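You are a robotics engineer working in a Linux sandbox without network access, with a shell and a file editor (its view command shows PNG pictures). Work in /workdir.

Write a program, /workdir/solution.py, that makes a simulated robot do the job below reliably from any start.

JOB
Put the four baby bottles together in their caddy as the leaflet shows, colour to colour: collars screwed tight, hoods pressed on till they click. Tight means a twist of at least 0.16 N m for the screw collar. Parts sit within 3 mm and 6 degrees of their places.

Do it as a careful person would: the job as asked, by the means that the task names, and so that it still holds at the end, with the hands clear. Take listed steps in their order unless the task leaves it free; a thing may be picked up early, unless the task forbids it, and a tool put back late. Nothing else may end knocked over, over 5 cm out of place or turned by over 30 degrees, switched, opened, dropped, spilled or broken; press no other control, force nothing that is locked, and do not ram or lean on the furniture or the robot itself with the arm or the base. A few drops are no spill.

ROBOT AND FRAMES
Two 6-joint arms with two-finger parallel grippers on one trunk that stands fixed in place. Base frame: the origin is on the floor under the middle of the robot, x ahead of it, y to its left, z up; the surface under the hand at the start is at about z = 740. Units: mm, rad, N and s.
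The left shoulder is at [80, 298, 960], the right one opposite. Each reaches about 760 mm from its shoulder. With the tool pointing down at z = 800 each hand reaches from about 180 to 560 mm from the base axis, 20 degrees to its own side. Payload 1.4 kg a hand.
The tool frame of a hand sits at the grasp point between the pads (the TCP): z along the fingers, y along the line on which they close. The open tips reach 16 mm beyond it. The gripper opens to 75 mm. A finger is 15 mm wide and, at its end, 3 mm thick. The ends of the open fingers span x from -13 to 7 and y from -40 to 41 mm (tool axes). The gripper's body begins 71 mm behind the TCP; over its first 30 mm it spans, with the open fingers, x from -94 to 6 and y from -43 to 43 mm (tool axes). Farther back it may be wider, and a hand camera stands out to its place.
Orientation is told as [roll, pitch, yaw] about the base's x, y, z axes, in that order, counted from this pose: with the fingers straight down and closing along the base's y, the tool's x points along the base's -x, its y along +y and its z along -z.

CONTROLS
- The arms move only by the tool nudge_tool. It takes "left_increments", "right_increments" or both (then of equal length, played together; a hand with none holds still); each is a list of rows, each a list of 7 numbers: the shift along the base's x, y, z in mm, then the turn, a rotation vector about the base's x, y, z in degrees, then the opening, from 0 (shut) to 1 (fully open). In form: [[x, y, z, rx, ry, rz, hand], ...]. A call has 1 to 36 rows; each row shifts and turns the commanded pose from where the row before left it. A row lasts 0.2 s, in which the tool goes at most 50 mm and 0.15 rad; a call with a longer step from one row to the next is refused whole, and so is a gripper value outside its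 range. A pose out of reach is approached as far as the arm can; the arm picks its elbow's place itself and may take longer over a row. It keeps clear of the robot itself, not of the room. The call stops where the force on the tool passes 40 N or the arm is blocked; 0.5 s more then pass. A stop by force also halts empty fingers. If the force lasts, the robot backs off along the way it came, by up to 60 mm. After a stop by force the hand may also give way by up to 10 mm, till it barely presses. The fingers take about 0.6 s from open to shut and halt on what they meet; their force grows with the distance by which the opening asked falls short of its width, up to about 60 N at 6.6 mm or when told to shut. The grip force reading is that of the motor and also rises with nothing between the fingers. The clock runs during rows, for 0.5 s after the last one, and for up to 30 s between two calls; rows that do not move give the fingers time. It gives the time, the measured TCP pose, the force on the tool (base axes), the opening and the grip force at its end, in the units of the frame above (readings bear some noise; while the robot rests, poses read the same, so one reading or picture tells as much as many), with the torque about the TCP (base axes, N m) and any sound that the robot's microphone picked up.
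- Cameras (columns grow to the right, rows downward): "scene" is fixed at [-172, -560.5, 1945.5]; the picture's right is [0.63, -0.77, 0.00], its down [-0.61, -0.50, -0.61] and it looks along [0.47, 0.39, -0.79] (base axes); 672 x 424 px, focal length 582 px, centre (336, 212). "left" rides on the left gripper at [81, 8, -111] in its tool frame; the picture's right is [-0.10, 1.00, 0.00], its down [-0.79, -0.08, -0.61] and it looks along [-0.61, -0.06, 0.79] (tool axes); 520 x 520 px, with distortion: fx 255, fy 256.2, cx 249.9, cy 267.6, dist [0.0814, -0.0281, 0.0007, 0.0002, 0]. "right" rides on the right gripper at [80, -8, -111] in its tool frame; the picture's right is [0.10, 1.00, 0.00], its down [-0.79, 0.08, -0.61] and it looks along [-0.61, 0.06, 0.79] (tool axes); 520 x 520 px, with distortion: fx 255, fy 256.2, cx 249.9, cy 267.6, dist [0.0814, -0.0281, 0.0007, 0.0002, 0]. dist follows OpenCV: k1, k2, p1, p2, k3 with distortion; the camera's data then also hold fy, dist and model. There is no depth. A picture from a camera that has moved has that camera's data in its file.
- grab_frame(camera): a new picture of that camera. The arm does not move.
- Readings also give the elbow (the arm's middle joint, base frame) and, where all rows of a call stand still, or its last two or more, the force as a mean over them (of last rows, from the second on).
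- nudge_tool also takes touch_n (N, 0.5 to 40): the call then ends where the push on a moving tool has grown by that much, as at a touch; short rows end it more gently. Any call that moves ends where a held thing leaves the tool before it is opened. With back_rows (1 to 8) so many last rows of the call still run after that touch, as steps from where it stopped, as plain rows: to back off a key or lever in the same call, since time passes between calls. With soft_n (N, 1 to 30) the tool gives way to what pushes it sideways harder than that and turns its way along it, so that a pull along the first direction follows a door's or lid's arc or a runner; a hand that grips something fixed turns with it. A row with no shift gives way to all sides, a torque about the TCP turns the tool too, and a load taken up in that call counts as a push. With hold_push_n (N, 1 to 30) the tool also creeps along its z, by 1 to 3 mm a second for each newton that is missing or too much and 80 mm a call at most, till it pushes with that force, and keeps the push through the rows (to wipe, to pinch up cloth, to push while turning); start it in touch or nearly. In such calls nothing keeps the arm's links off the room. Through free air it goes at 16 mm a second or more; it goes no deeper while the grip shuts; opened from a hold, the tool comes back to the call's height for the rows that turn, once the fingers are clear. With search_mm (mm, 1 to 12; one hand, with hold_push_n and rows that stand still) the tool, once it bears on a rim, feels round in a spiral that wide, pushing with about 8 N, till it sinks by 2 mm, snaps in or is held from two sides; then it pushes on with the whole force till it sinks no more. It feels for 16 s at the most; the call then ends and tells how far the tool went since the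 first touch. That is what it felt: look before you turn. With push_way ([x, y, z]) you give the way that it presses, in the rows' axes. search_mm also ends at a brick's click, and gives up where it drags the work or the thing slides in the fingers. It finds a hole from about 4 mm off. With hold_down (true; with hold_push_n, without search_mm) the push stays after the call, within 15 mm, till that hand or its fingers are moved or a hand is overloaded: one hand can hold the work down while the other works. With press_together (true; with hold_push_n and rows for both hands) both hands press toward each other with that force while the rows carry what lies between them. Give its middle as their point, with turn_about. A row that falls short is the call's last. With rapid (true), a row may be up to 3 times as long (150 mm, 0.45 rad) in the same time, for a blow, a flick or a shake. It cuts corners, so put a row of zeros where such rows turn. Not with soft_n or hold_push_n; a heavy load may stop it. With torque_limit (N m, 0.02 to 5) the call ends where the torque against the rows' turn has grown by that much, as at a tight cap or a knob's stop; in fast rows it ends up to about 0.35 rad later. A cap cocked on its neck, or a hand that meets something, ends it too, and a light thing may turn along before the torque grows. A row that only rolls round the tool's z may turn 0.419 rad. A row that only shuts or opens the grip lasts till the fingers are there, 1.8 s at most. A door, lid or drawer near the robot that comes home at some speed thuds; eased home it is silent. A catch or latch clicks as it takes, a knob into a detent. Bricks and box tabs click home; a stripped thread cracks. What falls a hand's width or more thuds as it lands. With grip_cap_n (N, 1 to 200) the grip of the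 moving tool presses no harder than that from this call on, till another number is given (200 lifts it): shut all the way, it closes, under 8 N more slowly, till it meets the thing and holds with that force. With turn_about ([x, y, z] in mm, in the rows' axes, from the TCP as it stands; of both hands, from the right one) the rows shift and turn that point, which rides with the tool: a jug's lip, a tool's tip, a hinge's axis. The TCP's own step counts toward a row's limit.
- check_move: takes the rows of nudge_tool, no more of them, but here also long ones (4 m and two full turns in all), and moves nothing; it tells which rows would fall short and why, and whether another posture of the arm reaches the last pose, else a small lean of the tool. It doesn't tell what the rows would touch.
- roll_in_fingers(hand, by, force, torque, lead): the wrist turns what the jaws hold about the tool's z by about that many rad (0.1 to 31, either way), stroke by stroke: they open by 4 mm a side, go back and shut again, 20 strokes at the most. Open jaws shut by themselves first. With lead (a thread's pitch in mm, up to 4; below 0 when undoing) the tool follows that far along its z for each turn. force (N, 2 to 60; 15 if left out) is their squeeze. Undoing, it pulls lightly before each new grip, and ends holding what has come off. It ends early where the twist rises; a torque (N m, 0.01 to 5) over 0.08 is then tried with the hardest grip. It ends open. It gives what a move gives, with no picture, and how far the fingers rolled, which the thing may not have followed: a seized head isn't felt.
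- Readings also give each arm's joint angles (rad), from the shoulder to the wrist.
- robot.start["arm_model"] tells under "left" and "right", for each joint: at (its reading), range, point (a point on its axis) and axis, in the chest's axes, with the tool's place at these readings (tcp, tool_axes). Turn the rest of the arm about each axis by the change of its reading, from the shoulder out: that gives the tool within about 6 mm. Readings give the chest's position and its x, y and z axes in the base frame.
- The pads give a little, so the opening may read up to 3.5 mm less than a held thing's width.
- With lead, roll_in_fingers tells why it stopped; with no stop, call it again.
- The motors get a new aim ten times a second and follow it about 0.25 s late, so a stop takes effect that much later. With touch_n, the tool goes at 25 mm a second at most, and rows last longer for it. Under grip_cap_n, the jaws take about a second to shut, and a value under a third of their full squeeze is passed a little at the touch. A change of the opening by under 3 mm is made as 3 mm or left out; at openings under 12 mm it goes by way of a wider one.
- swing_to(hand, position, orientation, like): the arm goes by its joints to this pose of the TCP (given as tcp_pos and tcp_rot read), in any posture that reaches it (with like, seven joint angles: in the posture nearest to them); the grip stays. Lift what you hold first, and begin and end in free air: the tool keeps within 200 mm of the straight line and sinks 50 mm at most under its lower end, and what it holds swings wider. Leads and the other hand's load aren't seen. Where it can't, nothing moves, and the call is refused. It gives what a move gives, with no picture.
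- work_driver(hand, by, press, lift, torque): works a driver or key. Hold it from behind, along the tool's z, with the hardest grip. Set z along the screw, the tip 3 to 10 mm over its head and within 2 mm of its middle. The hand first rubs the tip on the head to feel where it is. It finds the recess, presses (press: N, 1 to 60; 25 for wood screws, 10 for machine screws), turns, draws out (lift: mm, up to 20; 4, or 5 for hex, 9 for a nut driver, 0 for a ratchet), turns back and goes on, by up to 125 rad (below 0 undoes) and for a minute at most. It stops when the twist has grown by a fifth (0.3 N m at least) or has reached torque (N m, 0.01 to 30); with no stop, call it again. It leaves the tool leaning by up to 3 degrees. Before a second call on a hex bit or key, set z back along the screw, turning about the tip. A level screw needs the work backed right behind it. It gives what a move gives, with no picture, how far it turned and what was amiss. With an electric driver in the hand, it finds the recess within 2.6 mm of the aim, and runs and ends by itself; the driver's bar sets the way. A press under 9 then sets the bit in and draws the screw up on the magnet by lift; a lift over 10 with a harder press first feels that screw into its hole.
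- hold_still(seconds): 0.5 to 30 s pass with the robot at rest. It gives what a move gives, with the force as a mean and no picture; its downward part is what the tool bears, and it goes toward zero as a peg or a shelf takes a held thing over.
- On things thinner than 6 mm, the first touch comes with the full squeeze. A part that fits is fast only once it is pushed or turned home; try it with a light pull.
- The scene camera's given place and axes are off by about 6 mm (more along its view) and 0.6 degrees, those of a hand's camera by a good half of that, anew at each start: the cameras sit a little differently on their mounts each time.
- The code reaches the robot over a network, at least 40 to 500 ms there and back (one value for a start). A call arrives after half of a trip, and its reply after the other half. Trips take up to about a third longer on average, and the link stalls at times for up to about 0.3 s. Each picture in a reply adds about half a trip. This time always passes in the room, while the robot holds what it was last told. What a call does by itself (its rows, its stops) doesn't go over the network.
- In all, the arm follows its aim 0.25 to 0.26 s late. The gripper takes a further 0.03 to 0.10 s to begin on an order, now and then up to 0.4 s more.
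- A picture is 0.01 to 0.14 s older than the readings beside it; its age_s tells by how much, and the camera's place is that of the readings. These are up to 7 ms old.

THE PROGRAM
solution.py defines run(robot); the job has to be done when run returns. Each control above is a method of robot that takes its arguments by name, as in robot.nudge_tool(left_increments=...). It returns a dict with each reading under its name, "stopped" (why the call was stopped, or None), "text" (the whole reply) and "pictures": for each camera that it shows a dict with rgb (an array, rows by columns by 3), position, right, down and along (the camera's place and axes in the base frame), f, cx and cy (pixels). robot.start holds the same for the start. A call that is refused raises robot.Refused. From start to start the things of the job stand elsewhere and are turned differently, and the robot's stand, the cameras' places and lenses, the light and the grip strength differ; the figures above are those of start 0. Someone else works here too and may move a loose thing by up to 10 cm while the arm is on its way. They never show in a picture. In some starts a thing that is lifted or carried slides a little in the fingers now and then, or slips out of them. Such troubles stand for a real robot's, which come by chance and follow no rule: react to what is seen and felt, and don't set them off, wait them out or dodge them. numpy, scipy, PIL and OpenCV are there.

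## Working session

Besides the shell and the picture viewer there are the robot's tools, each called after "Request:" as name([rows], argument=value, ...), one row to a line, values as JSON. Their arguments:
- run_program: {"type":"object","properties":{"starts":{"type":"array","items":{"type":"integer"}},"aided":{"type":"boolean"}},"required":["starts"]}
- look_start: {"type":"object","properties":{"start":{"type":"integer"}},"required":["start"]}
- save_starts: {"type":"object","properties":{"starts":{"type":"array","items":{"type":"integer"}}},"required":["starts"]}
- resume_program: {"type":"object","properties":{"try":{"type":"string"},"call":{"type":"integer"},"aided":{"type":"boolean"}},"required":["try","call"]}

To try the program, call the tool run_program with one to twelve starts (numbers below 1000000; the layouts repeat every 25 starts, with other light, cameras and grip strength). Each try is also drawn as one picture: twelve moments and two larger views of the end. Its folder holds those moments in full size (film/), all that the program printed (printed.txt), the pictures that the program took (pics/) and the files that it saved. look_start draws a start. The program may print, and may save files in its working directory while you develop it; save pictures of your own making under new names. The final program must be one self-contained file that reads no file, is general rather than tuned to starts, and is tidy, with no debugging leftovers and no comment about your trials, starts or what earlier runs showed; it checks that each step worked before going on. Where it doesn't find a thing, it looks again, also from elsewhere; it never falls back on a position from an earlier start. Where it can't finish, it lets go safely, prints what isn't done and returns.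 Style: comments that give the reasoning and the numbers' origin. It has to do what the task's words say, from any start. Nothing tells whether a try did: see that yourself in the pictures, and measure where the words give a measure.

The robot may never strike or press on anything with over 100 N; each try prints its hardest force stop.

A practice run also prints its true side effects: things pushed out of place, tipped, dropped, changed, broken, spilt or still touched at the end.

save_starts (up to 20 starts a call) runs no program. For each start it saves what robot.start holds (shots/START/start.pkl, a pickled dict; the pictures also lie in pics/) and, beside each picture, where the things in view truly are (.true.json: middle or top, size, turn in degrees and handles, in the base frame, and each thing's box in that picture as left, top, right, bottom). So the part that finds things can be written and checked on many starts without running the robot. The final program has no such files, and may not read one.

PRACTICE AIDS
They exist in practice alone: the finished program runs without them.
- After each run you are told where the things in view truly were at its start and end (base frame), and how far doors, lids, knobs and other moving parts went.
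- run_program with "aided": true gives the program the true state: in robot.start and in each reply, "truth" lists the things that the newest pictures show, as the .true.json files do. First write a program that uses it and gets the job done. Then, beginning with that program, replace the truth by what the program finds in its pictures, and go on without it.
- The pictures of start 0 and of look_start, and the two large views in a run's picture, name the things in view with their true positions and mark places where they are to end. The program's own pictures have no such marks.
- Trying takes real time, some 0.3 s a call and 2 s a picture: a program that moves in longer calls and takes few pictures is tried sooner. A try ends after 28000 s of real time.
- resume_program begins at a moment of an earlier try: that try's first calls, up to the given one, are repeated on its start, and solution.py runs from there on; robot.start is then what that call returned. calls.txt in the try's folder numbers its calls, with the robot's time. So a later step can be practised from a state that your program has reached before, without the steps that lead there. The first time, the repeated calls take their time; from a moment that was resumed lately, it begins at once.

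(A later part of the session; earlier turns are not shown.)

```bash
cd /workdir && cat src/1_base.py src/2_vision.py
```

```text
"""Put four baby bottles together in their caddy, in the leaflet's order.

The leaflet's steps are: bottles into the cups of their colour, then vents, teats,
collars (screwed tight) and hoods (pressed till they click).

The arms' readings are off by millimetres and degrees, so everything is found with the
hand cameras.  Every part is a solid of revolution whose outline is fitted in each
picture, and one Kalman filter learns from these fits both where the parts are and how
the readings err.  A planner picks the arm and the grip for each part and sets a part
down on the way where no single grip serves both ends.

Units: mm, rad, N, N m.  A pose is a 4 x 4 matrix.
"""
import cv2
import numpy as np
from scipy import ndimage
from scipy.optimize import least_squares, linear_sum_assignment
from scipy.spatial.transform import Rotation

# --------------------------------------------------------------------------- the things

TABLE = 740.0
UP = np.array([0.0, 0.0, 1.0])
COLOURS = ("teal", "pink", "yellow", "purple")      # in the order of the caddy's cups

# Hue (degrees) from, to; saturation from, to; least value.  The bands hold after a white
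# balance on the grey gripper.  The wooden top lies at hue 20 to 31, just under the teats.
BANDS = {"teal": (160, 194, .35, 1, .10), "pink": (325, 357, .22, .7, .2),
         "yellow": (41, 60, .56, 1, .15), "purple": (250, 295, .25, 1, .12),
         "blue": (200, 226, .33, 1, .15), "tan": (32.5, 42, .33, .62, .3)}

# Outlines as (radius, height over the face that the part sits on), measured in calibrated pictures.
# "bottle" is the coloured sleeve and "clear" the see-through rest, which only hides things.
PROFILES = {kind: np.array([(0, points[0][1]), *points, (0, points[-1][1])], float) for kind, points in {
    "cup": [(31.9, 6.8), (32.4, 31.7)],
    "bottle": [(24.4, 0), (27.1, 2.8), (27.3, 52)],
    "clear": [(26.3, 52), (26.3, 77), (21.5, 85), (21.5, 100)],
    "vent": [(2.5, -76.1), (4.6, -72.5), (4.8, -7.6), (15, -5.8), (17.6, -.1), (20.3, 0), (20.5, 2.2),
             (12.8, 2.2), (11.2, 11.4)],
    "teat": [(20.1, 0), (20.7, 1.5), (16, 3), (16.9, 10.1), (14.8, 17.2), (10.6, 21.6), (6.6, 26),
             (5.9, 30.1), (6.4, 34.5), (4.7, 38.3), (1.9, 39.5)],
    "collar": [(27.4, 0), (27.3, 9.5), (24.6, 12), (24, 17.3)],
    "hood": [(27.4, 0), (27.5, 10.2), (26.2, 22), (24, 35.7), (18.8, 47.4)]}.items()}
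# Circles inside an outline where the colour ends: the two rims of a hole, the sleeve's top.
RIMS = {"cup": [(29.3, 29.9), (28.8, 6.9)], "collar": [(17.2, 17.8), (17.2, 16.5)], "bottle": [(26.4, 52)]}
RADIUS = {kind: profile[:, 0].max() for kind, profile in PROFILES.items()}
HEIGHT = {kind: profile[-1, 1] for kind, profile in PROFILES.items()}
HEIGHT["bottle"] = HEIGHT["clear"]

# How a part can lie about: its axis' angle from the vertical (degrees), and the height of
# that face's middle over the table.  A vent lies on its flange and tip, or hangs in the rack.
RESTS = {"cup": [(0, 0)], "bottle": [(0, 0)], "vent": [(78, 20), (0, 85.5)], "teat": [(0, 0)],
         "collar": [(0, 0)], "hood": [(0, 0)]}
KINDS = {"blue": ("vent",), "tan": ("teat",), **{c: ("cup", "bottle", "collar", "hood") for c in COLOURS}}
WORK_AREA = np.array([(190.0, -680.0), (900.0, 680.0)])     # as far as any hand can get


# --------------------------------------------------------------------------- geometry

def unit(v):
    return v / np.maximum(np.linalg.norm(v, axis=-1, keepdims=True), 1e-12)


def norm(v):
    return np.linalg.norm(v, axis=-1)


def cross(a, b):
    """np.cross without its overhead, which would rule the time of the outline fits."""
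    return a[..., [1, 2, 0]] * b[..., [2, 0, 1]] - a[..., [2, 0, 1]] * b[..., [1, 2, 0]]


def turn(vector):
    return Rotation.from_rotvec(vector).as_matrix()


def turn_of(matrix):
    return Rotation.from_matrix(matrix).as_rotvec()


def about(axis, angle):
    """Rotation matrices about x, y or z (axis 0, 1, 2) for one angle or an array of them."""
    i, j = (axis + 1) % 3, (axis + 2) % 3
    matrix = np.zeros(np.shape(angle) + (3, 3))
    matrix[..., axis, axis] = 1
    matrix[..., i, i] = matrix[..., j, j] = np.cos(angle)
    matrix[..., j, i] = np.sin(angle)
    matrix[..., i, j] = -np.sin(angle)
    return matrix


def swing(a, b):
    """The least rotation vector that takes direction a to direction b."""
    normal = cross(a, b)
    return unit(normal) * np.arctan2(norm(normal), a @ b)


def pose(rotation, position):
    result = np.zeros(np.broadcast_shapes(np.shape(rotation)[:-2], np.shape(position)[:-1]) + (4, 4))
    result[..., :3, :3], result[..., :3, 3], result[..., 3, 3] = rotation, position, 1
    return result


def shifted(poses, shift):
    return pose(poses[..., :3, :3], poses[..., :3, 3] + shift)


def along(position, axis):
    """A pose at this position whose z is the axis."""
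    x = unit(cross(np.array([0.0, 1, 0] if abs(axis[1]) < .9 else [1.0, 0, 0]), axis))
    return pose(np.c_[x, cross(axis, x), axis], position)


def apply(poses, points):
    return points @ np.swapaxes(poses[..., :3, :3], -1, -2) + poses[..., None, :3, 3]


inverse = np.linalg.inv

# --------------------------------------------------------------------------- kinematics

# Lengths and ranges are those of robot.start["arm_model"]; its third joint is fixed.
SIDE = {"left": 1, "right": -1}
SHOULDER = {side: np.array([60.0, 300.0 * sign, 960.0]) for side, sign in SIDE.items()}
UPPER_ARM, FOREARM, STRAIGHT = 264.0, np.hypot(245, 60), np.arctan2(60, 245)
WRIST = np.array([44.0, 0.0, 166.3])                # from the wrist's centre to the TCP, tool axes
LOW = np.array([-2.583, -1.536, STRAIGHT, -1.536, .035, -2.059])
HIGH = np.array([3.019, 2.059, 3.054, 1.536, 3.107, 2.059])
DOWN = np.diag([-1.0, 1.0, -1.0])                   # the tool with its fingers straight down


def chain(side, q):
    """The tool's pose for joint angles q (one set or many), with each joint's axis and a point on it."""
    sign, q = SIDE[side], np.moveaxis(q, -1, 0)
    rotation = about(2, -sign * q[0])
    place = SHOULDER[side] + 0 * rotation[..., 2]
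    axes, points = [-sign * rotation[..., 2]], [place]
    for link, angle in (((20, 0, 0), q[1]), ((0, 0, 264), q[2] - np.pi / 2), ((245, 0, 60), q[3] - np.pi / 2)):
        place = place + rotation @ link
        axes.append(rotation[..., 1])
        points.append(place)
        rotation = rotation @ about(1, angle)
    place = place + rotation @ (0, 0, -74)
    rotation = rotation @ about(0, sign * (q[4] - np.pi / 2))
    axes += [sign * rotation[..., 0], sign * rotation[..., 2]]
    rotation = rotation @ about(2, sign * q[5]) @ DOWN
    return pose(rotation, place + rotation @ WRIST), np.stack(axes, -2), np.stack(points + [place, place], -2)


def fold(out, up):
    """Shoulder and elbow angles that put the forearm's end so far out and up; nan where too far."""
    span = np.hypot(out, up)
    with np.errstate(invalid="ignore"):
        return (np.arctan2(out, up) - np.arccos((UPPER_ARM ** 2 + span ** 2 - FOREARM ** 2) / (2 * UPPER_ARM * span)),
                np.pi + STRAIGHT - np.arccos((UPPER_ARM ** 2 + FOREARM ** 2 - span ** 2) / (2 * UPPER_ARM * FOREARM)))


def solve_chain(side, poses):
    """Joint angles for one tool pose or many (elbow up); nan where the arm is too short."""
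    sign = SIDE[side]
    wrist = poses[..., :3, 3] - poses[..., :3, :3] @ WRIST - SHOULDER[side]
    heading = np.arctan2(wrist[..., 1], wrist[..., 0])
    m = about(2, -heading) @ poses[..., :3, :3] @ DOWN
    pitch = np.arctan2(m[..., 0, 2], m[..., 2, 2])
    q1, q2 = fold(norm(wrist[..., :2]) - 20 + 74 * np.sin(pitch), wrist[..., 2] + 74 * np.cos(pitch))
    return np.stack([-sign * heading, q1, q2, pitch - q1 - q2 + np.pi,
                     np.pi / 2 - sign * np.arcsin(np.clip(m[..., 1, 2], -1, 1)),
                     sign * np.arctan2(m[..., 1, 0], m[..., 1, 1])], -1)


def levers(side, q, point=None):
    """The Jacobian: how a point riding on the tool (mm) and the tool (rad) move with each joint."""
    tool, axes, points = chain(side, q)
    point = tool[..., None, :3, 3] if point is None else point
    return np.swapaxes(np.concatenate([cross(axes, point - points), axes], -1), -1, -2)


def raised(q, height):
    """The posture with the hand so much higher, drawn in or leant out where the arm has to."""
    fore = q[1] + q[2] - STRAIGHT
    out = UPPER_ARM * np.sin(q[1]) + FOREARM * np.sin(fore)
    up = UPPER_ARM * np.cos(q[1]) + FOREARM * np.cos(fore)
    longest = max(np.hypot(out, up), UPPER_ARM + FOREARM - 12)
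    q1, q2 = fold(min(out, np.sqrt(longest ** 2 - (up + height) ** 2)), up + height)
    return np.array([q[0], q1, q2, min(q[1] + q[2] + q[3] - q1 - q2, max(q[3], HIGH[3] - .05)), q[4], q[5]])


# --------------------------------------------------------------------------- pictures

# The hand cameras as the task gives them: place, and the picture's right and viewing way.
MOUNT = {side: pose(np.c_[right, cross(way, right), way], (80.5, 7.7 * sign, -110.5))
         for side, sign in SIDE.items()
         for right, way in [(unit(np.array([-.098 * sign, .9952, 0])), unit(np.array([-.609, -.06 * sign, .791])))]}
ROWS = 348                                          # under this row the gripper fills the picture
# A finger's outline as its camera sees it: x, depth behind the gripping face, z (tool axes).
FINGER = np.array([(-41, 0, -36.2), (-7.1, 0, 14.8), (6.5, 0, 14.8), (6.5, 2.7, 14.8), (9.4, 5.8, -15.7),
                   (9.4, 21.2, -52.5), (9.4, 23, -67)])


def finger_outline(sign, width):
    return FINGER * (1, sign, 1) + (0, sign * width / 2, 0)


def sample(image, pixels):
    pixels = pixels.astype(np.float32)
    return cv2.remap(image, pixels[..., 0], pixels[..., 1], cv2.INTER_LINEAR, borderMode=cv2.BORDER_REPLICATE)


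def grow(mask, pixels):
    return cv2.dilate(mask, cv2.getStructuringElement(cv2.MORPH_ELLIPSE, (2 * pixels + 1,) * 2))


def fill(canvas, pixels, value=1):
    """Paint the convex hull of these picture points, to a sixteenth of a pixel."""
    hull = cv2.convexHull(np.rint(np.clip(pixels, -2000, 2000) * 16).astype(np.int32))
    cv2.fillConvexPoly(canvas, hull, value, shift=4)


class View:
    """A hand camera's picture with its lens and colour masks.  Points are in the camera's axes."""

    def __init__(self, picture):
        image = picture["rgb"].astype(np.float32)
        grey = image[425:515, 170:340].reshape(-1, 3).mean(0)       # the gripper's housing
        self.image = np.ascontiguousarray(image[:ROWS] * (grey.mean() / grey), np.float32)
        hsv = cv2.cvtColor(cv2.GaussianBlur(self.image, (0, 0), .7) / 255, cv2.COLOR_RGB2HSV)
        hue, saturation, value = cv2.split(hsv)
        self.masks, self.soft = {}, {}
        for colour, (h0, h1, s0, s1, v0) in BANDS.items():
            mask = (hue > h0) & (hue < h1) & (saturation > s0) & (saturation <= s1) & (value > v0)
            self.masks[colour] = cv2.morphologyEx(mask.astype(np.uint8), cv2.MORPH_OPEN, np.ones((3, 3), np.uint8))
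            self.soft[colour] = cv2.GaussianBlur(self.masks[colour].astype(np.float32), (0, 0), .8)
        self.pale = ((saturation < .22) & (value > .2)).astype(np.uint8)
        self.wood = ((hue > 12) & (hue < 34) & (saturation > .25) & (value > .1)).astype(np.uint8)
        self.focal = np.array([picture["f"], picture["fy"]], float)
        self.centre = np.array([picture["cx"], picture["cy"]], float)
        self.dist = np.array(picture["dist"], float)
        self.hidden = self.blank()

    def blank(self):
        return np.zeros(self.image.shape[:2], np.uint8)

    def project(self, points):
        flat = points[..., :2] / np.maximum(points[..., 2:], 1.0)
        x, y = flat[..., 0], flat[..., 1]
        r2 = np.minimum(x * x + y * y, 2.6)         # the lens formula folds back beyond the corners
        k1, k2, p1, p2 = self.dist[:4]
        gain = 1 + k1 * r2 + k2 * r2 * r2
        return np.stack([x * gain + 2 * p1 * x * y + p2 * (r2 + 2 * x * x),
                         y * gain + 2 * p2 * x * y + p1 * (r2 + 2 * y * y)], -1) * self.focal + self.centre

    def rays(self, pixels):
        pixels = np.asarray(pixels, float)
        rays = np.concatenate([(pixels - self.centre) / self.focal, np.ones(pixels.shape[:-1] + (1,))], -1)
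        for _ in range(4):
            rays[..., :2] += (pixels - self.project(rays)) / self.focal
        return rays

    def hide_fingers(self, mount, width):
        self.hidden = self.blank()
        for sign in (-1, 1):
            corners = finger_outline(sign, width)
            pixels = self.project(apply(inverse(mount), np.vstack([corners, corners[0] + (0, 0, -40)])))
            fill(self.hidden, pixels[[0, 1, 2, 3, 4]])
            fill(self.hidden, pixels[[0, 4, 5, 6, 7]])
        self.hidden = grow(self.hidden, 3)

    def shows(self, pixels):
        """Which picture points lie inside the picture and beside the fingers."""
        x, y = pixels[..., 0], pixels[..., 1]
        rows, columns = self.hidden.shape
        inside = (x > 3) & (y > 3) & (x < columns - 4) & (y < rows - 4)
        return inside & (self.hidden[(y * inside + .5).astype(int), (x * inside + .5).astype(int)] == 0)


def find_mount(side, views, width):
    """Where the camera truly sits on its hand, from the fingers' edges.

    The fingers stand still in the pictures while the room moves, so the mean picture shows
    them sharp and dark against an even ground.
    """
    view = views[0]
    red = cv2.GaussianBlur(np.mean([v.image[..., 0] for v in views], 0), (0, 0), .8)
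    points, ways, signs = [], [], []
    for sign in (-1, 1):
        corners = finger_outline(sign, width)
        for a, b, count in zip(corners, corners[1:], (14, 5, 3, 8, 10)):
            points.append(a + np.linspace(.15, .85, count)[:, None] * (b - a))
            ways.append(np.tile(unit(b - a), (count, 1)))
            signs += [sign] * count
    points, ways, signs = np.vstack(points), np.vstack(ways), np.array(signs)[:, None]

    def mount(x):
        return pose(turn(x[3:]) @ MOUNT[side][:3, :3], MOUNT[side][:3, 3] + x[:3])

    def seen(x, points=points):
        return view.project(apply(inverse(mount(x)), points))

    spread = np.array([3, 3, 3, .006, .006, .006])   # the task's figures for a hand camera
    x = np.zeros(6)
    for reach in (16, 10, 5, 3, 2):
        pixels = seen(x)
        outward = unit(seen(x, points + ways) - pixels)[:, ::-1] * (1, -1) * signs
        steps = np.arange(-reach, reach + .1, .25)
        rise = np.maximum(np.diff(sample(red, pixels[:, None] + steps[:, None] * outward[:, None]), axis=1), 0) ** 4
        middles = steps[:-1] + .125
        rise *= abs(middles - middles[rise.argmax(1), None]) < 1.6
        edge = pixels + outward * (rise @ middles / (rise.sum(1) + 1e-9))[:, None]
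        x = least_squares(lambda x: np.r_[((seen(x) - edge) * outward).sum(1) / (.12 * reach + .2), x / spread],
                          x, loss="soft_l1", x_scale=spread).x
    return mount(x)


# --------------------------------------------------------------------------- outlines

class Solid:
    """One part at a pose in the camera's axes."""

    def __init__(self, kind, colour, position, axis, lowest=-np.inf):
        self.kind, self.colour, self.profile = kind, colour, PROFILES[kind]
        self.lowest = lowest                        # under this height something hides the part
        self.pose = along(position, axis)
        self.eye = -position @ self.pose[:3, :3]    # the camera in the part's own axes
        bottom, top = self.profile[[0, -1], 1]
        self.middle = position + axis * (bottom + top) / 2
        self.size = np.hypot(RADIUS[kind], (top - bottom) / 2)

    def meets(self, rays, until=np.inf):
        """Which rays from the camera enter the solid before `until` times their length."""
        return self.meets_own(rays @ self.pose[:3, :3], until)

    def meets_own(self, rays, until=np.inf):
        # Along a ray, (distance from the axis)^2 - (a cone's radius)^2 is a parabola in t.
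        lower, upper = self.profile[:-1], self.profile[1:]
        rising = upper[:, 1] - lower[:, 1] > 1e-6
        (r0, z0), (r1, z1), eye = lower[rising].T, upper[rising].T, self.eye
        vz = np.where(abs(rays[:, 2:]) < 1e-6, 1e-6, rays[:, 2:])
        t0, t1 = (z0 - eye[2]) / vz, (z1 - eye[2]) / vz
        first, last = np.maximum(np.minimum(t0, t1), 0), np.minimum(np.maximum(t0, t1), until)
        slope = (r1 - r0) / (z1 - z0)
        radius, growth = r0 + slope * (eye[2] - z0), slope * vz
        a = (rays[:, :2] ** 2).sum(1)[:, None] - growth ** 2
        b = (rays[:, :2] @ eye[:2])[:, None] - radius * growth
        c = eye[:2] @ eye[:2] - radius ** 2
        vertex = np.clip(-b / np.where(abs(a) < 1e-9, 1e-9, a), first, last)
        least = np.minimum.reduce([(a * t + 2 * b) * t + c for t in (first, last, vertex)])
        return ((least < 0) & (first <= last)).any(1)

    def outline(self, step):
        """Points, about `step` apart, where the part's colour ends, and the outward normals there."""
        eye, profile = self.eye, self.profile
        off_axis, towards = np.hypot(eye[0], eye[1]), np.arctan2(eye[1], eye[0])

        def ring(radius, height, angles, tangent=None):
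            c, s = np.cos(angles), np.sin(angles)
            points = np.stack([radius * c, radius * s, height + 0 * c], 1)
            way = np.stack([-s, c, 0 * c] if tangent is None else [tangent[0] * c, tangent[0] * s, tangent[1] + 0 * c], 1)
            normals = unit(cross(way, points - eye))
            return points, normals * np.sign(normals[:, 0] * c + normals[:, 1] * s)[:, None]

        def circle(radius, height):
            count = max(8, int(2 * np.pi * radius / step))
            return ring(radius, height, towards + (np.arange(count) + .5) * 2 * np.pi / count)

        pieces = [circle(*corner) for corner in profile[1:-1]]
        for (radius, height), (dr, dz) in zip(profile[1:-2], np.diff(profile[1:-1], axis=0)):
            grazing = (radius * dz + (eye[2] - height) * dr) / (off_axis * dz + 1e-9)
            if abs(grazing) < 1:                    # the two lines along which the view grazes a cone
                count = max(1, int(np.hypot(dr, dz) / step))
                share = np.tile((np.arange(count) + .5) / count, 2)
                angles = towards + np.repeat([-1, 1], count) * np.arccos(grazing)
                pieces.append(ring(radius + share * dr, height + share * dz, angles, (dr, dz)))
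        points, normals = (np.vstack(piece) for piece in zip(*pieces))
        keep = ~self.meets_own(points + .12 * normals - eye)
        pieces = [(points[keep], normals[keep])]
        rims = RIMS.get(self.kind, [])
        for radius, height in rims:
            points, normals = circle(radius, height)
            keep = np.full(len(points), eye[2] > height + 10)
            if len(rims) == 1:                      # the far half of the sleeve's top is behind the clear part
                keep = points[:, :2] @ eye[:2] > 1.15 * radius ** 2
                normals = -normals * np.sign(normals[:, 2:])
            for other_radius, other_height in rims:
                if other_height != height:          # of a hole, only what is seen through both rims
                    through = eye + (points - eye) * (other_height - eye[2]) / (height - eye[2])
                    keep &= norm(through[:, :2]) < other_radius
            pieces.append((points[keep], -normals[keep]))
        points, normals = (np.vstack(piece) for piece in zip(*pieces))
        keep = points[:, 2] > self.lowest
        return apply(self.pose, points[keep]), normals[keep] @ self.pose[:3, :3].T

    def circles(self, view, circles):
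        radius, height = np.array(circles).T[..., None]
        angles = np.linspace(0, 2 * np.pi, 28, endpoint=False)
        points = np.stack([radius * np.cos(angles), radius * np.sin(angles), height + 0 * angles], -1)
        return view.project(apply(self.pose, points))

    def paint(self, view, canvas, value=1):
        rings = self.circles(view, self.profile[1:-1])
        for a, b, (_, top) in zip(rings, rings[1:], self.profile[2:]):
            if top > self.lowest:
                fill(canvas, np.vstack([a, b]), value)

    def template(self, view):
        """The pixels that show the part's colour when nothing else is in the way."""
        canvas = view.blank()
        self.paint(view, canvas)
        if self.kind == "bottle" and self.eye[2] > 0:
            Solid("clear", None, self.pose[:3, 3], self.pose[:3, 2]).paint(view, canvas, 0)
        elif self.kind in RIMS and self.eye[2] > HEIGHT[self.kind]:
            upper, lower = view.blank(), view.blank()
            for hole, ring in zip((upper, lower), self.circles(view, RIMS[self.kind])):
                fill(hole, ring)
            canvas &= 1 - (upper & lower)
        return canvas & (1 - view.hidden)


def solids_of(layers, position, axis, lowest=-np.inf):
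    """The solids of a part or a stack, given as layers of (kind, colour, height)."""
    layers = layers + [("clear", None, height) for kind, _, height in layers if kind == "bottle"]
    return [Solid(kind, colour, position + height * axis, axis, lowest) for kind, colour, height in layers]


def open_outline(view, solid, others):
    """The outline of a solid without what is hidden or stands before its own colour."""
    distance = norm(solid.middle)
    points, normals = solid.outline(max(1.5, 2.5 * distance / view.focal[0]))
    keep = view.shows(view.project(points)) & (points[:, 2] > 20)
    points, normals = points[keep], normals[keep]
    pixel = distance / view.focal[0]
    for other in others:
        apart = norm(unit(other.middle) - unit(solid.middle))
        if other is solid or not len(points) or apart > solid.size / distance + other.size / norm(other.middle):
            continue
        # 3 mm short of the point, so that a part does not hide what it touches.
        behind = other.meets(points + 1.5 * pixel * normals, np.inf if other.colour == solid.colour else 1 - 3 / distance)
        if other.kind == "clear" and solid.kind == "bottle" and norm(other.pose[:3, 3] - solid.pose[:3, 3]) < 1:
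            behind &= (points - solid.pose[:3, 3]) @ solid.pose[:3, 2] > 51.9
            behind &= (points - other.middle) @ unit(other.middle - (other.middle @ other.pose[:3, 2]) * other.pose[:3, 2]) > -8
        else:
            behind |= other.meets(points - 1.5 * pixel * normals, 1 - 3 / distance)
        points, normals = points[~behind], normals[~behind]
    return points, normals


def find_edges(view, colour, points, normals, reach):
    """How far (pixels) outside each outline point the colour ends; nan where it does not."""
    pixels = view.project(points)
    ways = view.project(points + .2 * normals) - pixels
    scale, ways = norm(ways) / .2, unit(ways)
    steps = np.arange(-reach, reach + .1, .5)
    inside = sample(view.soft[colour], pixels[:, None] + steps[:, None] * ways[:, None]) >= .5
    leaves = inside[:, :-1] & ~inside[:, 1:]
    offset = steps[np.where(leaves, abs(steps[:-1] + .25), np.inf).argmin(1)] + .25
    # The mask's border depends on the band; the steepest change of colour does not.
    near = np.arange(-2.5, 2.6, .5)
    for _ in range(2):
        line = sample(view.image, pixels[:, None] + (offset[:, None] + near)[..., None] * ways[:, None])
        contrast = line[:, -1] - line[:, 0]
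        slope = np.maximum((np.diff(line, axis=1) * contrast[:, None]).sum(2), 0) ** 2
        offset = offset + np.clip(slope @ (near[:-1] + .25) / (slope.sum(1) + 1e-9), -1.5, 1.5)
    found = leaves.any(1) & (norm(contrast) > 14) & view.shows(pixels + offset[:, None] * ways)
    return np.where(found, offset, np.nan), scale


class Sighting:
    """A fitted outline: the pose in the camera's axes and what it tells, as rows @ change = values.

    The change is a shift and a turn of the part; rows and values have unit noise.
    """

    def __init__(self, position, axis, rows, values, support, count):
        self.position, self.axis, self.rows, self.values = position, axis, rows, values
        self.support, self.count = support, count

    def misfit(self, position, axis):
        return self.values - self.rows @ np.r_[position - self.position, swing(self.axis, axis)]


def sight(view, layers, position, axis, others, covariance, reach, lowest=-np.inf):
    """Fit a part's outline to the picture from a guess with this covariance; None if it is not there."""
    start, stiffness = (position, axis), inverse(covariance)
    reaches = [r for r in (12, 9, 6, 4, 3) if r <= reach] + [2.5, 2]
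    for step, reach in enumerate(reaches):
        if step % 2 == 0:                           # between these steps the points ride with the part
            solids = solids_of(layers, position, axis, lowest)
            outlines = [(s.colour, *open_outline(view, s, others + solids)) for s in solids if s.colour]
            outlines = [outline for outline in outlines if len(outline[1])]
            if sum(len(points) for _, points, _ in outlines) < 14:
                return None
        offsets, scale = np.hstack([find_edges(view, *outline, reach) for outline in outlines])
        found = np.isfinite(offsets)
        if found.sum() < 12:
            return None
        points, normals = (np.vstack(column)[found] for column in list(zip(*outlines))[1:])
        offsets, scale = offsets[found], scale[found]
        # The seventh unknown widens the whole outline: blur does that, and it would pass for nearness.
        rows = np.c_[np.c_[normals, cross(points - position, normals)] * scale[:, None], np.ones(len(scale))]
        prior = np.zeros((7, 7))
        prior[:6, :6], prior[6, 6] = stiffness, 1 / np.hypot(.2, .1 * np.median(scale)) ** 2
        drift = np.r_[position - start[0], swing(start[1], axis), 0]
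        change = np.zeros(7)
        for _ in range(3):
            # Neighbouring points err alike: an outline counts as 30 points of 0.4 px at the most.
            weights = min(1, 30 / len(rows)) / .4 ** 2 / (1 + ((offsets - rows @ change) / (reach / 3.5)) ** 2)
            information, pull = rows.T @ (rows * weights[:, None]), rows.T @ (weights * offsets)
            change = np.linalg.solve(information + prior, pull - prior @ drift)
        fitted, rotation = (position, axis), turn(change[3:6])
        outlines = [(c, (p - position) @ rotation.T + position + change[:3], n @ rotation.T) for c, p, n in outlines]
        position, axis = position + change[:3], rotation @ axis
    good = abs(offsets - rows @ change) < 1.1
    ways = normals[good]
    if good.sum() < max(12, .5 * len(found)) or np.linalg.eigvalsh(ways.T @ ways)[1] < 1.5:
        return None
    share = information[:6, 6] / (information[6, 6] + prior[6, 6])
    strengths, directions = np.linalg.eigh(information[:6, :6] - np.outer(share, information[6, :6]))
    strengths, directions = np.sqrt(np.maximum(strengths[1:], 1e-9)), directions[:, 1:].T  # the spin is not seen
    return Sighting(*fitted, directions * strengths[:, None], directions @ (pull[:6] - share * pull[6]) / strengths,
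                    good.sum() / len(found), good.sum())
```

```bash
cd /workdir && cat src/3_map.py src/4_room.py
```

```text
# --------------------------------------------------------------------------- the map

def skew(v):
    return np.array([[0, -v[2], v[1]], [v[2], 0, -v[0]], [-v[1], v[0], 0]])


def carried(arm):
    """How a point at this arm from a body's origin moves when the body shifts and turns."""
    return np.block([[np.eye(3), -skew(arm)], [np.zeros((3, 3)), np.eye(3)]])


def both(rotation):
    return np.kron(np.eye(2), rotation)


def spread(sideways, height, tilt, yaw=None):
    return np.diag(np.square([sideways, sideways, height, tilt, tilt, tilt if yaw is None else yaw]))


class Body:
    """A loose part, a cup, or a bottle with all that has been put on it."""

    def __init__(self, kind, colour, position, axis):
        self.kind, self.colour, self.position, self.axis = kind, colour, position, axis
        self.layers = [(kind, colour, 0.0)]
        self.placed = kind == "cup"                 # cups, and bottles in them, are never forgotten
        self.slot = None                            # its rows in the filter
        self.seen = self.missed = self.last = 0

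    @property
    def upright(self):
        return self.axis[2] > .9

    @property
    def lowest(self):
        """An upright vent's tube is inside the rack or a bottle."""
        return -4.0 if self.kind == "vent" and self.upright else -np.inf

    def in_view(self, camera):
        return (self.position - camera[:3, 3]) @ camera[:3, :3], self.axis @ camera[:3, :3]

    def solids(self, camera):
        return solids_of(self.layers, *self.in_view(camera), self.lowest)

    def rest_spread(self, sideways):
        if self.kind == "vent":                     # it may lean on something, or hang askew
            return spread(sideways, 2, .04) if self.upright else spread(sideways, 2, .06, sideways / 40)
        return spread(sideways, .4, .004) if self.upright else spread(sideways, 1.5, .04, sideways / 40)


class Map:
    """A Kalman filter over the errors of both arms' readings and the poses of all parts."""

    # An arm's unknowns, with how large they come: joint offsets; sag of joints 2 to 5 under
    # the hand's weight; play of joints 4 to 6; scale errors; a part of each joint's error
    # that changes from posture to posture; shift and turn of the shoulder; of the tool.
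    ARM = np.array([.006, .012, .012, .04, .02, .05, .012, .012, .03, .015, .005, .005, .005] + [.008] * 6
                   + [.0015, .002, .002, .003, .003, .003] + [5, 5, 4, .012, .015, .005] + [1.5] * 3 + [.008] * 3)
    PASSING = slice(19, 25)
    ROOM = 48                                       # bodies; the job has 24
    GATE = 30.0                                     # chi-square of 5 unknowns; passed once in 60000

    def __init__(self, mounts):
        self.mounts, self.looks = mounts, 0
        size = len(self.ARM)
        self.slots = {side: slice(i * size, (i + 1) * size) for i, side in enumerate(SIDE)}
        self.errors = {side: np.zeros(size) for side in SIDE}
        self.restart()

    def restart(self):
        """Forget the parts, and keep the arms' errors as a first guess only."""
        self.bodies, self.posture = [], {}
        self.covariance = np.diag(np.r_[self.ARM, self.ARM, np.zeros(6 * self.ROOM)] ** 2)

    # ---- the arms

    @staticmethod
    def joint_terms(side, q):
        tool, axes, points = chain(side, q)
        lever = (axes * cross(UP, apply(tool, np.array([[-44.0, 0, -110]])) - points)).sum(1)  # the hand's weight
        return np.hstack([np.eye(6), np.diag(lever / 300)[:, 1:5], np.diag(np.tanh(lever / 15))[:, 3:],
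                          np.diag(q - (0, .5, 1.5, 1, 1.57, 0)), np.eye(6)])

    @staticmethod
    def ends(side, x):
        stand = turn(x[28:31])
        return pose(stand, SHOULDER[side] + x[25:28] - stand @ SHOULDER[side]), pose(turn(x[34:37]), x[31:34])

    def tool(self, side, q, x=None):
        """Where the tool truly is when the joints read q; only roughly for many postures at once."""
        x = self.errors[side] if x is None else x
        stand, tip = self.ends(side, x)
        error = self.joint_terms(side, q) @ x[:25] if q.ndim == 1 else self.rough_error(x)
        return stand @ chain(side, q + error)[0] @ tip

    @staticmethod
    def rough_error(x):
        return x[:6] + np.r_[0, x[6:8], 0, 0, 0]

    def joints(self, side, poses):
        """The readings at which the tool truly has this pose; only roughly for many poses at once."""
        x = self.errors[side]
        stand, tip = self.ends(side, x)
        true = solve_chain(side, inverse(stand) @ poses @ inverse(tip))
        if true.ndim > 1 or np.isnan(true).any():
            return true - self.rough_error(x)
        q = true
        for _ in range(3):
            q = true - self.joint_terms(side, q) @ x[:25]
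        return q

    def camera(self, side, q, x=None):
        """The camera's pose, and how it moves with the arm's unknowns."""
        tool = self.tool(side, q, x)
        camera = tool @ self.mounts[side]
        eye = camera[:3, 3]
        return camera, np.hstack([levers(side, q, eye) @ self.joint_terms(side, q), carried(eye - SHOULDER[side]),
                                  carried(eye - tool[:3, 3]) @ both(tool[:3, :3])])

    # ---- the parts

    def add(self, body, covariance):
        used = [b.slot.start for b in self.bodies]
        free = [i for i in range(2 * len(self.ARM), len(self.covariance), 6) if i not in used]
        if not free:
            self.remove(min((b for b in self.bodies if not b.placed), key=lambda b: b.seen))
            return self.add(body, covariance)
        body.slot = slice(free[0], free[0] + 6)
        self.covariance[body.slot] = self.covariance[:, body.slot] = 0
        self.covariance[body.slot, body.slot] = covariance
        self.bodies.append(body)
        return body

    def remove(self, body):
        if body in self.bodies:
            self.bodies.remove(body)

    def loosen(self, body, covariance):
        self.covariance[body.slot, body.slot] += covariance

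    def relative(self, side, camera, motion, body, position):
        """How the body's pose in the camera's axes depends on all unknowns."""
        rows = np.zeros((6, len(self.covariance)))
        rows[:, body.slot] = np.eye(6)
        rows[:, self.slots[side]] = -carried(position - camera[:3, 3]) @ motion
        return both(camera[:3, :3].T) @ rows

    def correct(self, side, q, sightings):
        """Fold in sightings (body: Sighting), and return those that disagree with the rest."""
        sightings, rejected = dict(sightings), {}
        change, rounds = np.zeros(len(self.covariance)), 0
        while sightings:
            camera, motion = self.camera(side, q, self.errors[side] + change[self.slots[side]])
            rows, values = [], []
            for body, sighting in sightings.items():
                position, axis = body.position + change[body.slot][:3], turn(change[body.slot][3:]) @ body.axis
                rows.append(sighting.rows @ self.relative(side, camera, motion, body, position))
                values.append(sighting.misfit((position - camera[:3, 3]) @ camera[:3, :3], axis @ camera[:3, :3]))
            rows = np.vstack(rows)
            shared = self.covariance @ rows.T
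            weight = inverse(rows @ shared + np.eye(len(rows)))
            pull = weight @ (np.concatenate(values) + rows @ change)
            change, rounds = shared @ pull, rounds + 1
            if rounds < 2:
                continue
            # Each sighting's chi-square against what all the others say.
            misfit = [pull[i:i + 5] @ np.linalg.solve(weight[i:i + 5, i:i + 5], pull[i:i + 5]) for i in range(0, len(rows), 5)]
            if max(misfit) < self.GATE:
                self.covariance -= shared @ weight @ shared.T
                self.covariance = (self.covariance + self.covariance.T) / 2
                for name, slot in self.slots.items():
                    self.errors[name] = self.errors[name] + change[slot]
                for body in self.bodies:
                    body.position, body.axis = body.position + change[body.slot][:3], turn(change[body.slot][3:]) @ body.axis
                for body in sightings:
                    body.seen, body.missed, body.last = body.seen + 1, 0, self.looks
                break
            worst = list(sightings)[int(np.argmax(misfit))]
            rejected[worst], rounds = sightings.pop(worst), 0
        return rejected

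    def absorb(self, side, q, sightings):
        """Fold in sightings; a clear one that disagrees means that the part was moved."""
        moved = {body: s for body, s in self.correct(side, q, sightings).items() if s.support > .75 and s.count > 30}
        for body in moved:
            self.loosen(body, spread(4, 0, 0) if body.placed else body.rest_spread(25))
        self.correct(side, q, moved)

    def observe(self, side, q, view, in_hand=()):
        """Learn from one picture.  `in_hand` are the solids that the hand holds."""
        self.looks += 1
        # The passing part of the joints' errors is new after some 0.4 rad of travel.
        passing = np.arange(len(self.covariance))[self.slots[side]][self.PASSING]
        kept = np.exp(-norm(q - self.posture.get(side, q + 9)) / .4 - .03)
        self.covariance[passing] *= kept
        self.covariance[:, passing] *= kept
        self.covariance[passing, passing] += (1 - kept ** 2) * self.ARM[self.PASSING] ** 2
        self.errors[side][self.PASSING] *= kept
        self.posture[side] = q

        self.track(side, q, view, list(in_hand))
        if self.discover(side, q, view, list(in_hand)):
            self.track(side, q, view, list(in_hand))
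        self.forget(side, q, view, list(in_hand))

    def ahead(self, view, camera):
        """The bodies that may show in the picture, with their solids."""
        found = {}
        for body in self.bodies:
            solids = body.solids(camera)
            pixels = view.project(np.array([s.middle for s in solids]))
            if min(s.middle[2] for s in solids) > 30 and ((pixels > -50) & (pixels < (570, ROWS + 30))).all(1).any():
                found[body] = solids
        return found

    def track(self, side, q, view, in_hand):
        camera, motion = self.camera(side, q)
        ahead, sightings = self.ahead(view, camera), {}
        for body in ahead:
            position, axis = body.in_view(camera)
            if body.last == self.looks or norm(position) > 620:
                continue
            rows = self.relative(side, camera, motion, body, body.position)
            covariance = 4 * rows @ self.covariance @ rows.T + spread(2, 2, .02)
            reach = 3 + 1.5 * np.sqrt(covariance[0, 0] + covariance[1, 1]) * view.focal[0] / norm(position)
            others = in_hand + [s for other, solids in ahead.items() if other is not body for s in solids]
            sighting = sight(view, body.layers, position, axis, others, covariance, reach, body.lowest)
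            if sighting:
                sightings[body] = sighting
        self.absorb(side, q, sightings)

    def discover(self, side, q, view, in_hand):
        """Look for parts in the colours that the known parts do not account for."""
        camera, motion = self.camera(side, q)
        known = in_hand + [s for body, solids in self.ahead(view, camera).items()
                           if body.last == self.looks or body.placed and body.seen > 3 for s in solids]
        taken = view.blank()
        for solid in known:
            solid.paint(view, taken)
        taken = grow(taken, 2)
        own = self.slots[side]
        doubt = np.sqrt(np.diag(motion @ self.covariance[own, own] @ motion.T)[3:5].max())
        sightings = {}
        for colour in KINDS:
            count, labels, stats, _ = cv2.connectedComponentsWithStats(view.masks[colour] & (1 - (taken | view.hidden)))
            for label in np.flatnonzero(stats[1:, cv2.CC_STAT_AREA] >= 90) + 1:
                found = recognise(view, camera, colour, (labels == label).astype(np.uint8), 1 - taken, known, doubt)
                if not found:
                    continue
                body, sighting = found
                near = [b for b in self.bodies if (b.kind, b.colour) == (body.kind, colour) and b.last < self.looks
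                        and b not in sightings and b.axis @ body.axis > .8
                        and norm(b.position - body.position) < 30 + 800 * doubt]
                if near:
                    body = min(near, key=lambda b: norm(b.position - body.position))
                else:
                    self.add(body, body.rest_spread(40))
                sightings[body] = sighting
        self.absorb(side, q, sightings)
        for body in sightings:
            if not body.seen:
                self.remove(body)
        return any(body.last == self.looks for body in sightings)

    def forget(self, side, q, view, in_hand):
        """Drop parts whose place is in plain sight and empty."""
        camera, _ = self.camera(side, q)
        ahead = self.ahead(view, camera)
        for body, solids in ahead.items():
            if body.last == self.looks or body.placed and body.seen > 3 or norm(solids[0].middle) > 520:
                continue
            shape = solids[0].template(view)
            for other in in_hand + [s for b, more in ahead.items() if b is not body for s in more]:
                if norm(other.middle) < norm(solids[0].middle) + 15 and norm(other.middle - solids[0].middle) > 20:
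                    other.paint(view, shape, 0)
            area = int(shape.sum())
            if area > 120 and (shape & view.masks[body.colour]).sum() < .25 * area:
                body.missed += 1
                bare = (shape & view.wood & (1 - view.masks["tan"])).sum() > .6 * area
                if bare or body.missed > min(body.seen, 3):
                    self.remove(body)


def recognise(view, camera, colour, blob, free, others, doubt):
    """The part, lying on the table in one of its ways, that best explains a blob of colour.

    `doubt` is how far (rad) the camera's tilt may be off.  Gives a Body and its Sighting, or None.
    """
    eye, rotation = camera[:3, 3], camera[:3, :3]

    def on_level(pixels, height):
        rays = view.rays(pixels) @ rotation.T
        return eye + rays * ((height - eye[2]) / np.minimum(rays[..., 2:], -.05))

    def middle(mask):
        moments = cv2.moments(mask, True)
        return np.array([moments["m10"], moments["m01"]]) / max(moments["m00"], 1), moments["m00"]

    centre, area = middle(blob)
    guesses = []
    for kind in KINDS[colour]:
        for tilt, height in RESTS[kind]:
            offset = (-15 if tilt else 4) if kind == "vent" else PROFILES[kind][1:-1, 1].mean()
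            level = TABLE + height + offset * np.cos(np.radians(tilt))
            spot = on_level(centre, level)
            if (spot[:2] < WORK_AREA[0]).any() or (spot[:2] > WORK_AREA[1]).any() or norm(spot - eye) > 600:
                continue
            axes = [np.cos(np.radians(tilt)) * UP]
            if tilt % 180:                          # a lying part: along the blob, either way round
                flat = on_level(np.argwhere(blob)[::3, ::-1], level)[:, :2]
                ways = np.linalg.eigh(np.cov(flat.T))[1].T[::-1][:1 if kind == "vent" else 2]
                axes = [axes[0] + sign * np.sin(np.radians(tilt)) * np.r_[way, 0] for way in ways for sign in (1, -1)]
            for axis in axes:
                body = Body(kind, colour, spot - offset * axis, axis)
                for _ in range(3):                  # slide it till its pixels' middle is the blob's
                    shape = body.solids(camera)[0].template(view) & free
                    own_centre, own_area = middle(shape)
                    if not .4 < own_area / area < 2.5:
                        break
                    body.position = body.position + spot - on_level(own_centre, level)
                else:
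                    guesses.append(((shape & blob).sum() / (shape | blob).sum(), body))
    best, best_score = None, .5
    for overlap, body in sorted(guesses, key=lambda guess: -guess[0])[:2]:
        if overlap < .45:
            continue
        covariance = body.rest_spread(8) + spread(0, 1.5 + 300 * doubt, .02 + doubt)
        covariance = both(rotation.T) @ covariance @ both(rotation)
        sighting = sight(view, body.layers, *body.in_view(camera), others, covariance, 6, body.lowest)
        if sighting and sighting.support > .65 and sighting.count >= 22:
            shape = solids_of(body.layers, sighting.position, sighting.axis, body.lowest)[0].template(view) & free
            score = sighting.support * (shape & blob).sum() / max(1, (shape | blob).sum())
            if score > best_score:
                best, best_score = (body, sighting), score
    return best


# --------------------------------------------------------------------------- free space

CELL, CORNER, CELLS = 2.5, np.array([100.0, -720.0]), (340, 576)
RACK_HEIGHT = 76.0
PLATE = np.array([(-168, -40), (168, -40), (168, 40), (-168, 40)])     # the caddy's base, 7.5 thick


def cells_of(points):
    """Row and column of the top-down grid for points in the room."""
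    index = np.rint((points[..., :2] - CORNER) / CELL).astype(int)
    return np.clip(index[..., 0], 0, CELLS[0] - 1), np.clip(index[..., 1], 0, CELLS[1] - 1)


def footprint(points, canvas=None, value=1):
    canvas = np.zeros(CELLS, np.uint8) if canvas is None else canvas
    fill(canvas, ((points[..., :2] - CORNER) / CELL).reshape(-1, 2)[:, ::-1], value)
    return canvas


def distance_to(mask):
    return cv2.distanceTransform(1 - mask.astype(np.uint8), cv2.DIST_L2, 5) * CELL


def widened(mask, margin):
    """The mask grown by a margin in mm, or shrunk by a negative one."""
    return distance_to(mask) <= margin if margin > 0 else distance_to(mask == 0) > -margin


def caddy_pose(cups):
    """The caddy's middle and heading (its x runs along the cups), from the cups' positions."""
    way = (np.arange(4) - 1.5) @ cups
    return pose(about(2, np.arctan2(way[1], way[0])), np.r_[cups.mean(0)[:2], TABLE])


def plate_of(caddy):
    return apply(caddy, np.c_[PLATE, np.zeros(4)])


def rings_of(layers, position, axis, count=16):
    """For each solid of a body, the points of its profile's circles."""
    angles = np.linspace(0, 2 * np.pi, count, endpoint=False)
    for solid in solids_of(layers, position, axis):
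        radius, height = solid.profile[1:-1].T[..., None]
        yield apply(solid.pose, np.stack([radius * np.cos(angles), radius * np.sin(angles), height + 0 * angles], -1))


class Ground:
    """The white things on the table that are no parts: the drying rack and the leaflet's board.

    A cell is clear of them once bare wood has been seen through it, at the table's level or at
    the level of the rack's top.
    """

    def __init__(self):
        self.points = np.stack(np.meshgrid(*(CORNER[i] + CELL * np.arange(CELLS[i]) for i in (0, 1)), indexing="ij"), -1)
        self.wood, self.pale = np.zeros((2, 2) + CELLS, bool)
        self.plates = np.zeros(CELLS, np.uint8)     # wherever the caddy's white base has stood
        self.table = np.ones(CELLS, bool)

    def carve(self, view, camera, solids):
        covered = view.blank()
        for solid in solids:
            solid.paint(view, covered)
        usable = 1 - grow(covered, 3)
        wood, pale = (1 - grow(1 - view.wood, 1)) & usable, view.pale & usable
        for level, height in enumerate((3, RACK_HEIGHT - 4)):
            rows, columns = np.nonzero(self.table & ~self.wood[0] & ~self.wood[level])
            points = apply(inverse(camera), np.c_[self.points[rows, columns], np.full(len(rows), TABLE + height)])
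            pixels = view.project(points)
            seen = view.shows(pixels) & (points[:, 2] > 30) & (norm(points) < 650)
            x, y = np.rint(pixels[seen]).astype(int).T
            self.wood[level, rows[seen], columns[seen]] |= wood[y, x] > 0
            self.pale[level, rows[seen], columns[seen]] |= pale[y, x] > 0

    def outline_table(self):
        _, labels, stats, _ = cv2.connectedComponentsWithStats(widened(self.wood[0], -15).astype(np.uint8))
        self.table = widened(footprint(self.points[labels == 1 + stats[1:, cv2.CC_STAT_AREA].argmax()]), 5)

    def heights(self):
        white = self.pale[0] & ~self.wood[0] & self.table & ~widened(self.plates, 8)
        solid = widened(widened(white, 8), -8)
        # Only the board is over 110 mm across.  It faces the robot and leans back by some 40 degrees.
        board = solid & widened(widened(solid, -55), 80)
        rack = widened(widened(white & ~self.wood[1] & ~board, -7), 9)
        depth = np.cumsum(widened(board, 3), 0) * CELL
        ramp = np.minimum(24 * np.ceil(1.5 * depth / 24), 240) * (depth > 0)
        return np.maximum(ramp, RACK_HEIGHT * rack).astype(np.uint8)


def hand_points(side, width):
    """Points over the hand's surface (tool axes), the fingers' first, and how many those are."""
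    fingers = []
    for z in (16, 8, 0, -11, -23, -37, -52, -67):
        back, thick = -7.5 - .645 * (16 - z), np.interp(z, (-67, -52, -15, 16), (23, 22, 6, 3))
        for sign in (-1, 1):
            fingers += [(x, sign * (width / 2 + thick), z) for x in np.linspace(back, 7.5, 3 if z > -30 else 4)]
            fingers += [(x, sign * width / 2, z) for x in (back, 7.5)]
    body = [(x, y, z) for x in (-94, -69, -44, -19, 6) for y in (-43, -14, 14, 43) for z in (-71, -101)]
    wrist = [(-44 + r * np.cos(a), r * np.sin(a), z) for r, z in ((36, -130), (42, -160), (42, -195))
             for a in np.arange(8) * np.pi / 4]
    camera = apply(MOUNT[side], np.array([(x, y, z) for x in (-21, 0, 21) for y in (-21, 21) for z in (1, -24)], float))
    return np.vstack([fingers, body, wrist, camera, [(45, 0, -125), (15, 0, -125)]]), len(fingers)


class Room:
    """The distance to the nearest obstacle, up to FAR, for any point over the table."""

    FAR, LAYER = 30, 3.0

    def __init__(self, fixed, bodies, caddy=None):
        self.heights = fixed.copy()
        pieces = [(np.array([(x, y) for x in (0, 135) for y in (-190, 190)]), 220)]     # the robot's trunk
        if caddy is not None:
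            pieces.append((plate_of(caddy), 8))
        for body in bodies:
            for rings in rings_of(body.layers, body.position, body.axis):
                pieces += [(pair, pair[..., 2].max() - TABLE) for pair in map(np.vstack, zip(rings, rings[1:]))]
        drawn = np.zeros(CELLS, np.uint8)
        for points, top in sorted(pieces, key=lambda piece: piece[1]):
            footprint(points, drawn, int(np.clip(4 * round(top / 4), 4, 252)))
        self.heights = np.maximum(self.heights, drawn)
        levels = np.flatnonzero(np.bincount(self.heights.ravel()))[1:]
        beside = [np.minimum(distance_to(self.heights >= level), self.FAR).astype(np.uint8) for level in levels]
        self.field = np.full((int((240 + self.FAR) / self.LAYER) + 2,) + CELLS, self.FAR, np.uint8)
        for index, layer in enumerate(self.field):
            for level, distance in zip(levels, beside):
                above = max(index * self.LAYER - level, 0)
                if above < self.FAR:
                    np.minimum(layer, cv2.LUT(distance, np.hypot(np.arange(256), above).clip(0, 255).astype(np.uint8)), layer)
                if above == 0:
                    break

    def distance(self, points):
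        layer = np.clip(np.rint((points[..., 2] - TABLE) / self.LAYER).astype(int), 0, len(self.field) - 1)
        return self.field[(layer, *cells_of(points))].astype(float)

    def clearance(self, side, tools, width, load=None):
        """The least distance from the hand (and its load) to anything, for each tool pose."""
        points, fingers = hand_points(side, width)
        points = apply(tools, points if load is None else np.vstack([points, load]))
        height = points[..., 2] - TABLE
        height[..., :fingers] *= 4                  # the fingers have to work 3 mm over the table
        least = np.minimum(self.distance(points), height).min(-1)
        # The robot stops an arm whose TCP or wrist comes this near its trunk (probed with check_move).
        core = apply(tools, np.array([(0, 0, 0), (-44, 0, -85), -WRIST]))
        barred = (core[..., 0] < 228) & (abs(core[..., 1]) < 265) & (core[..., 2] < 985)
        return np.where(barred.any(-1), -1, least)
```

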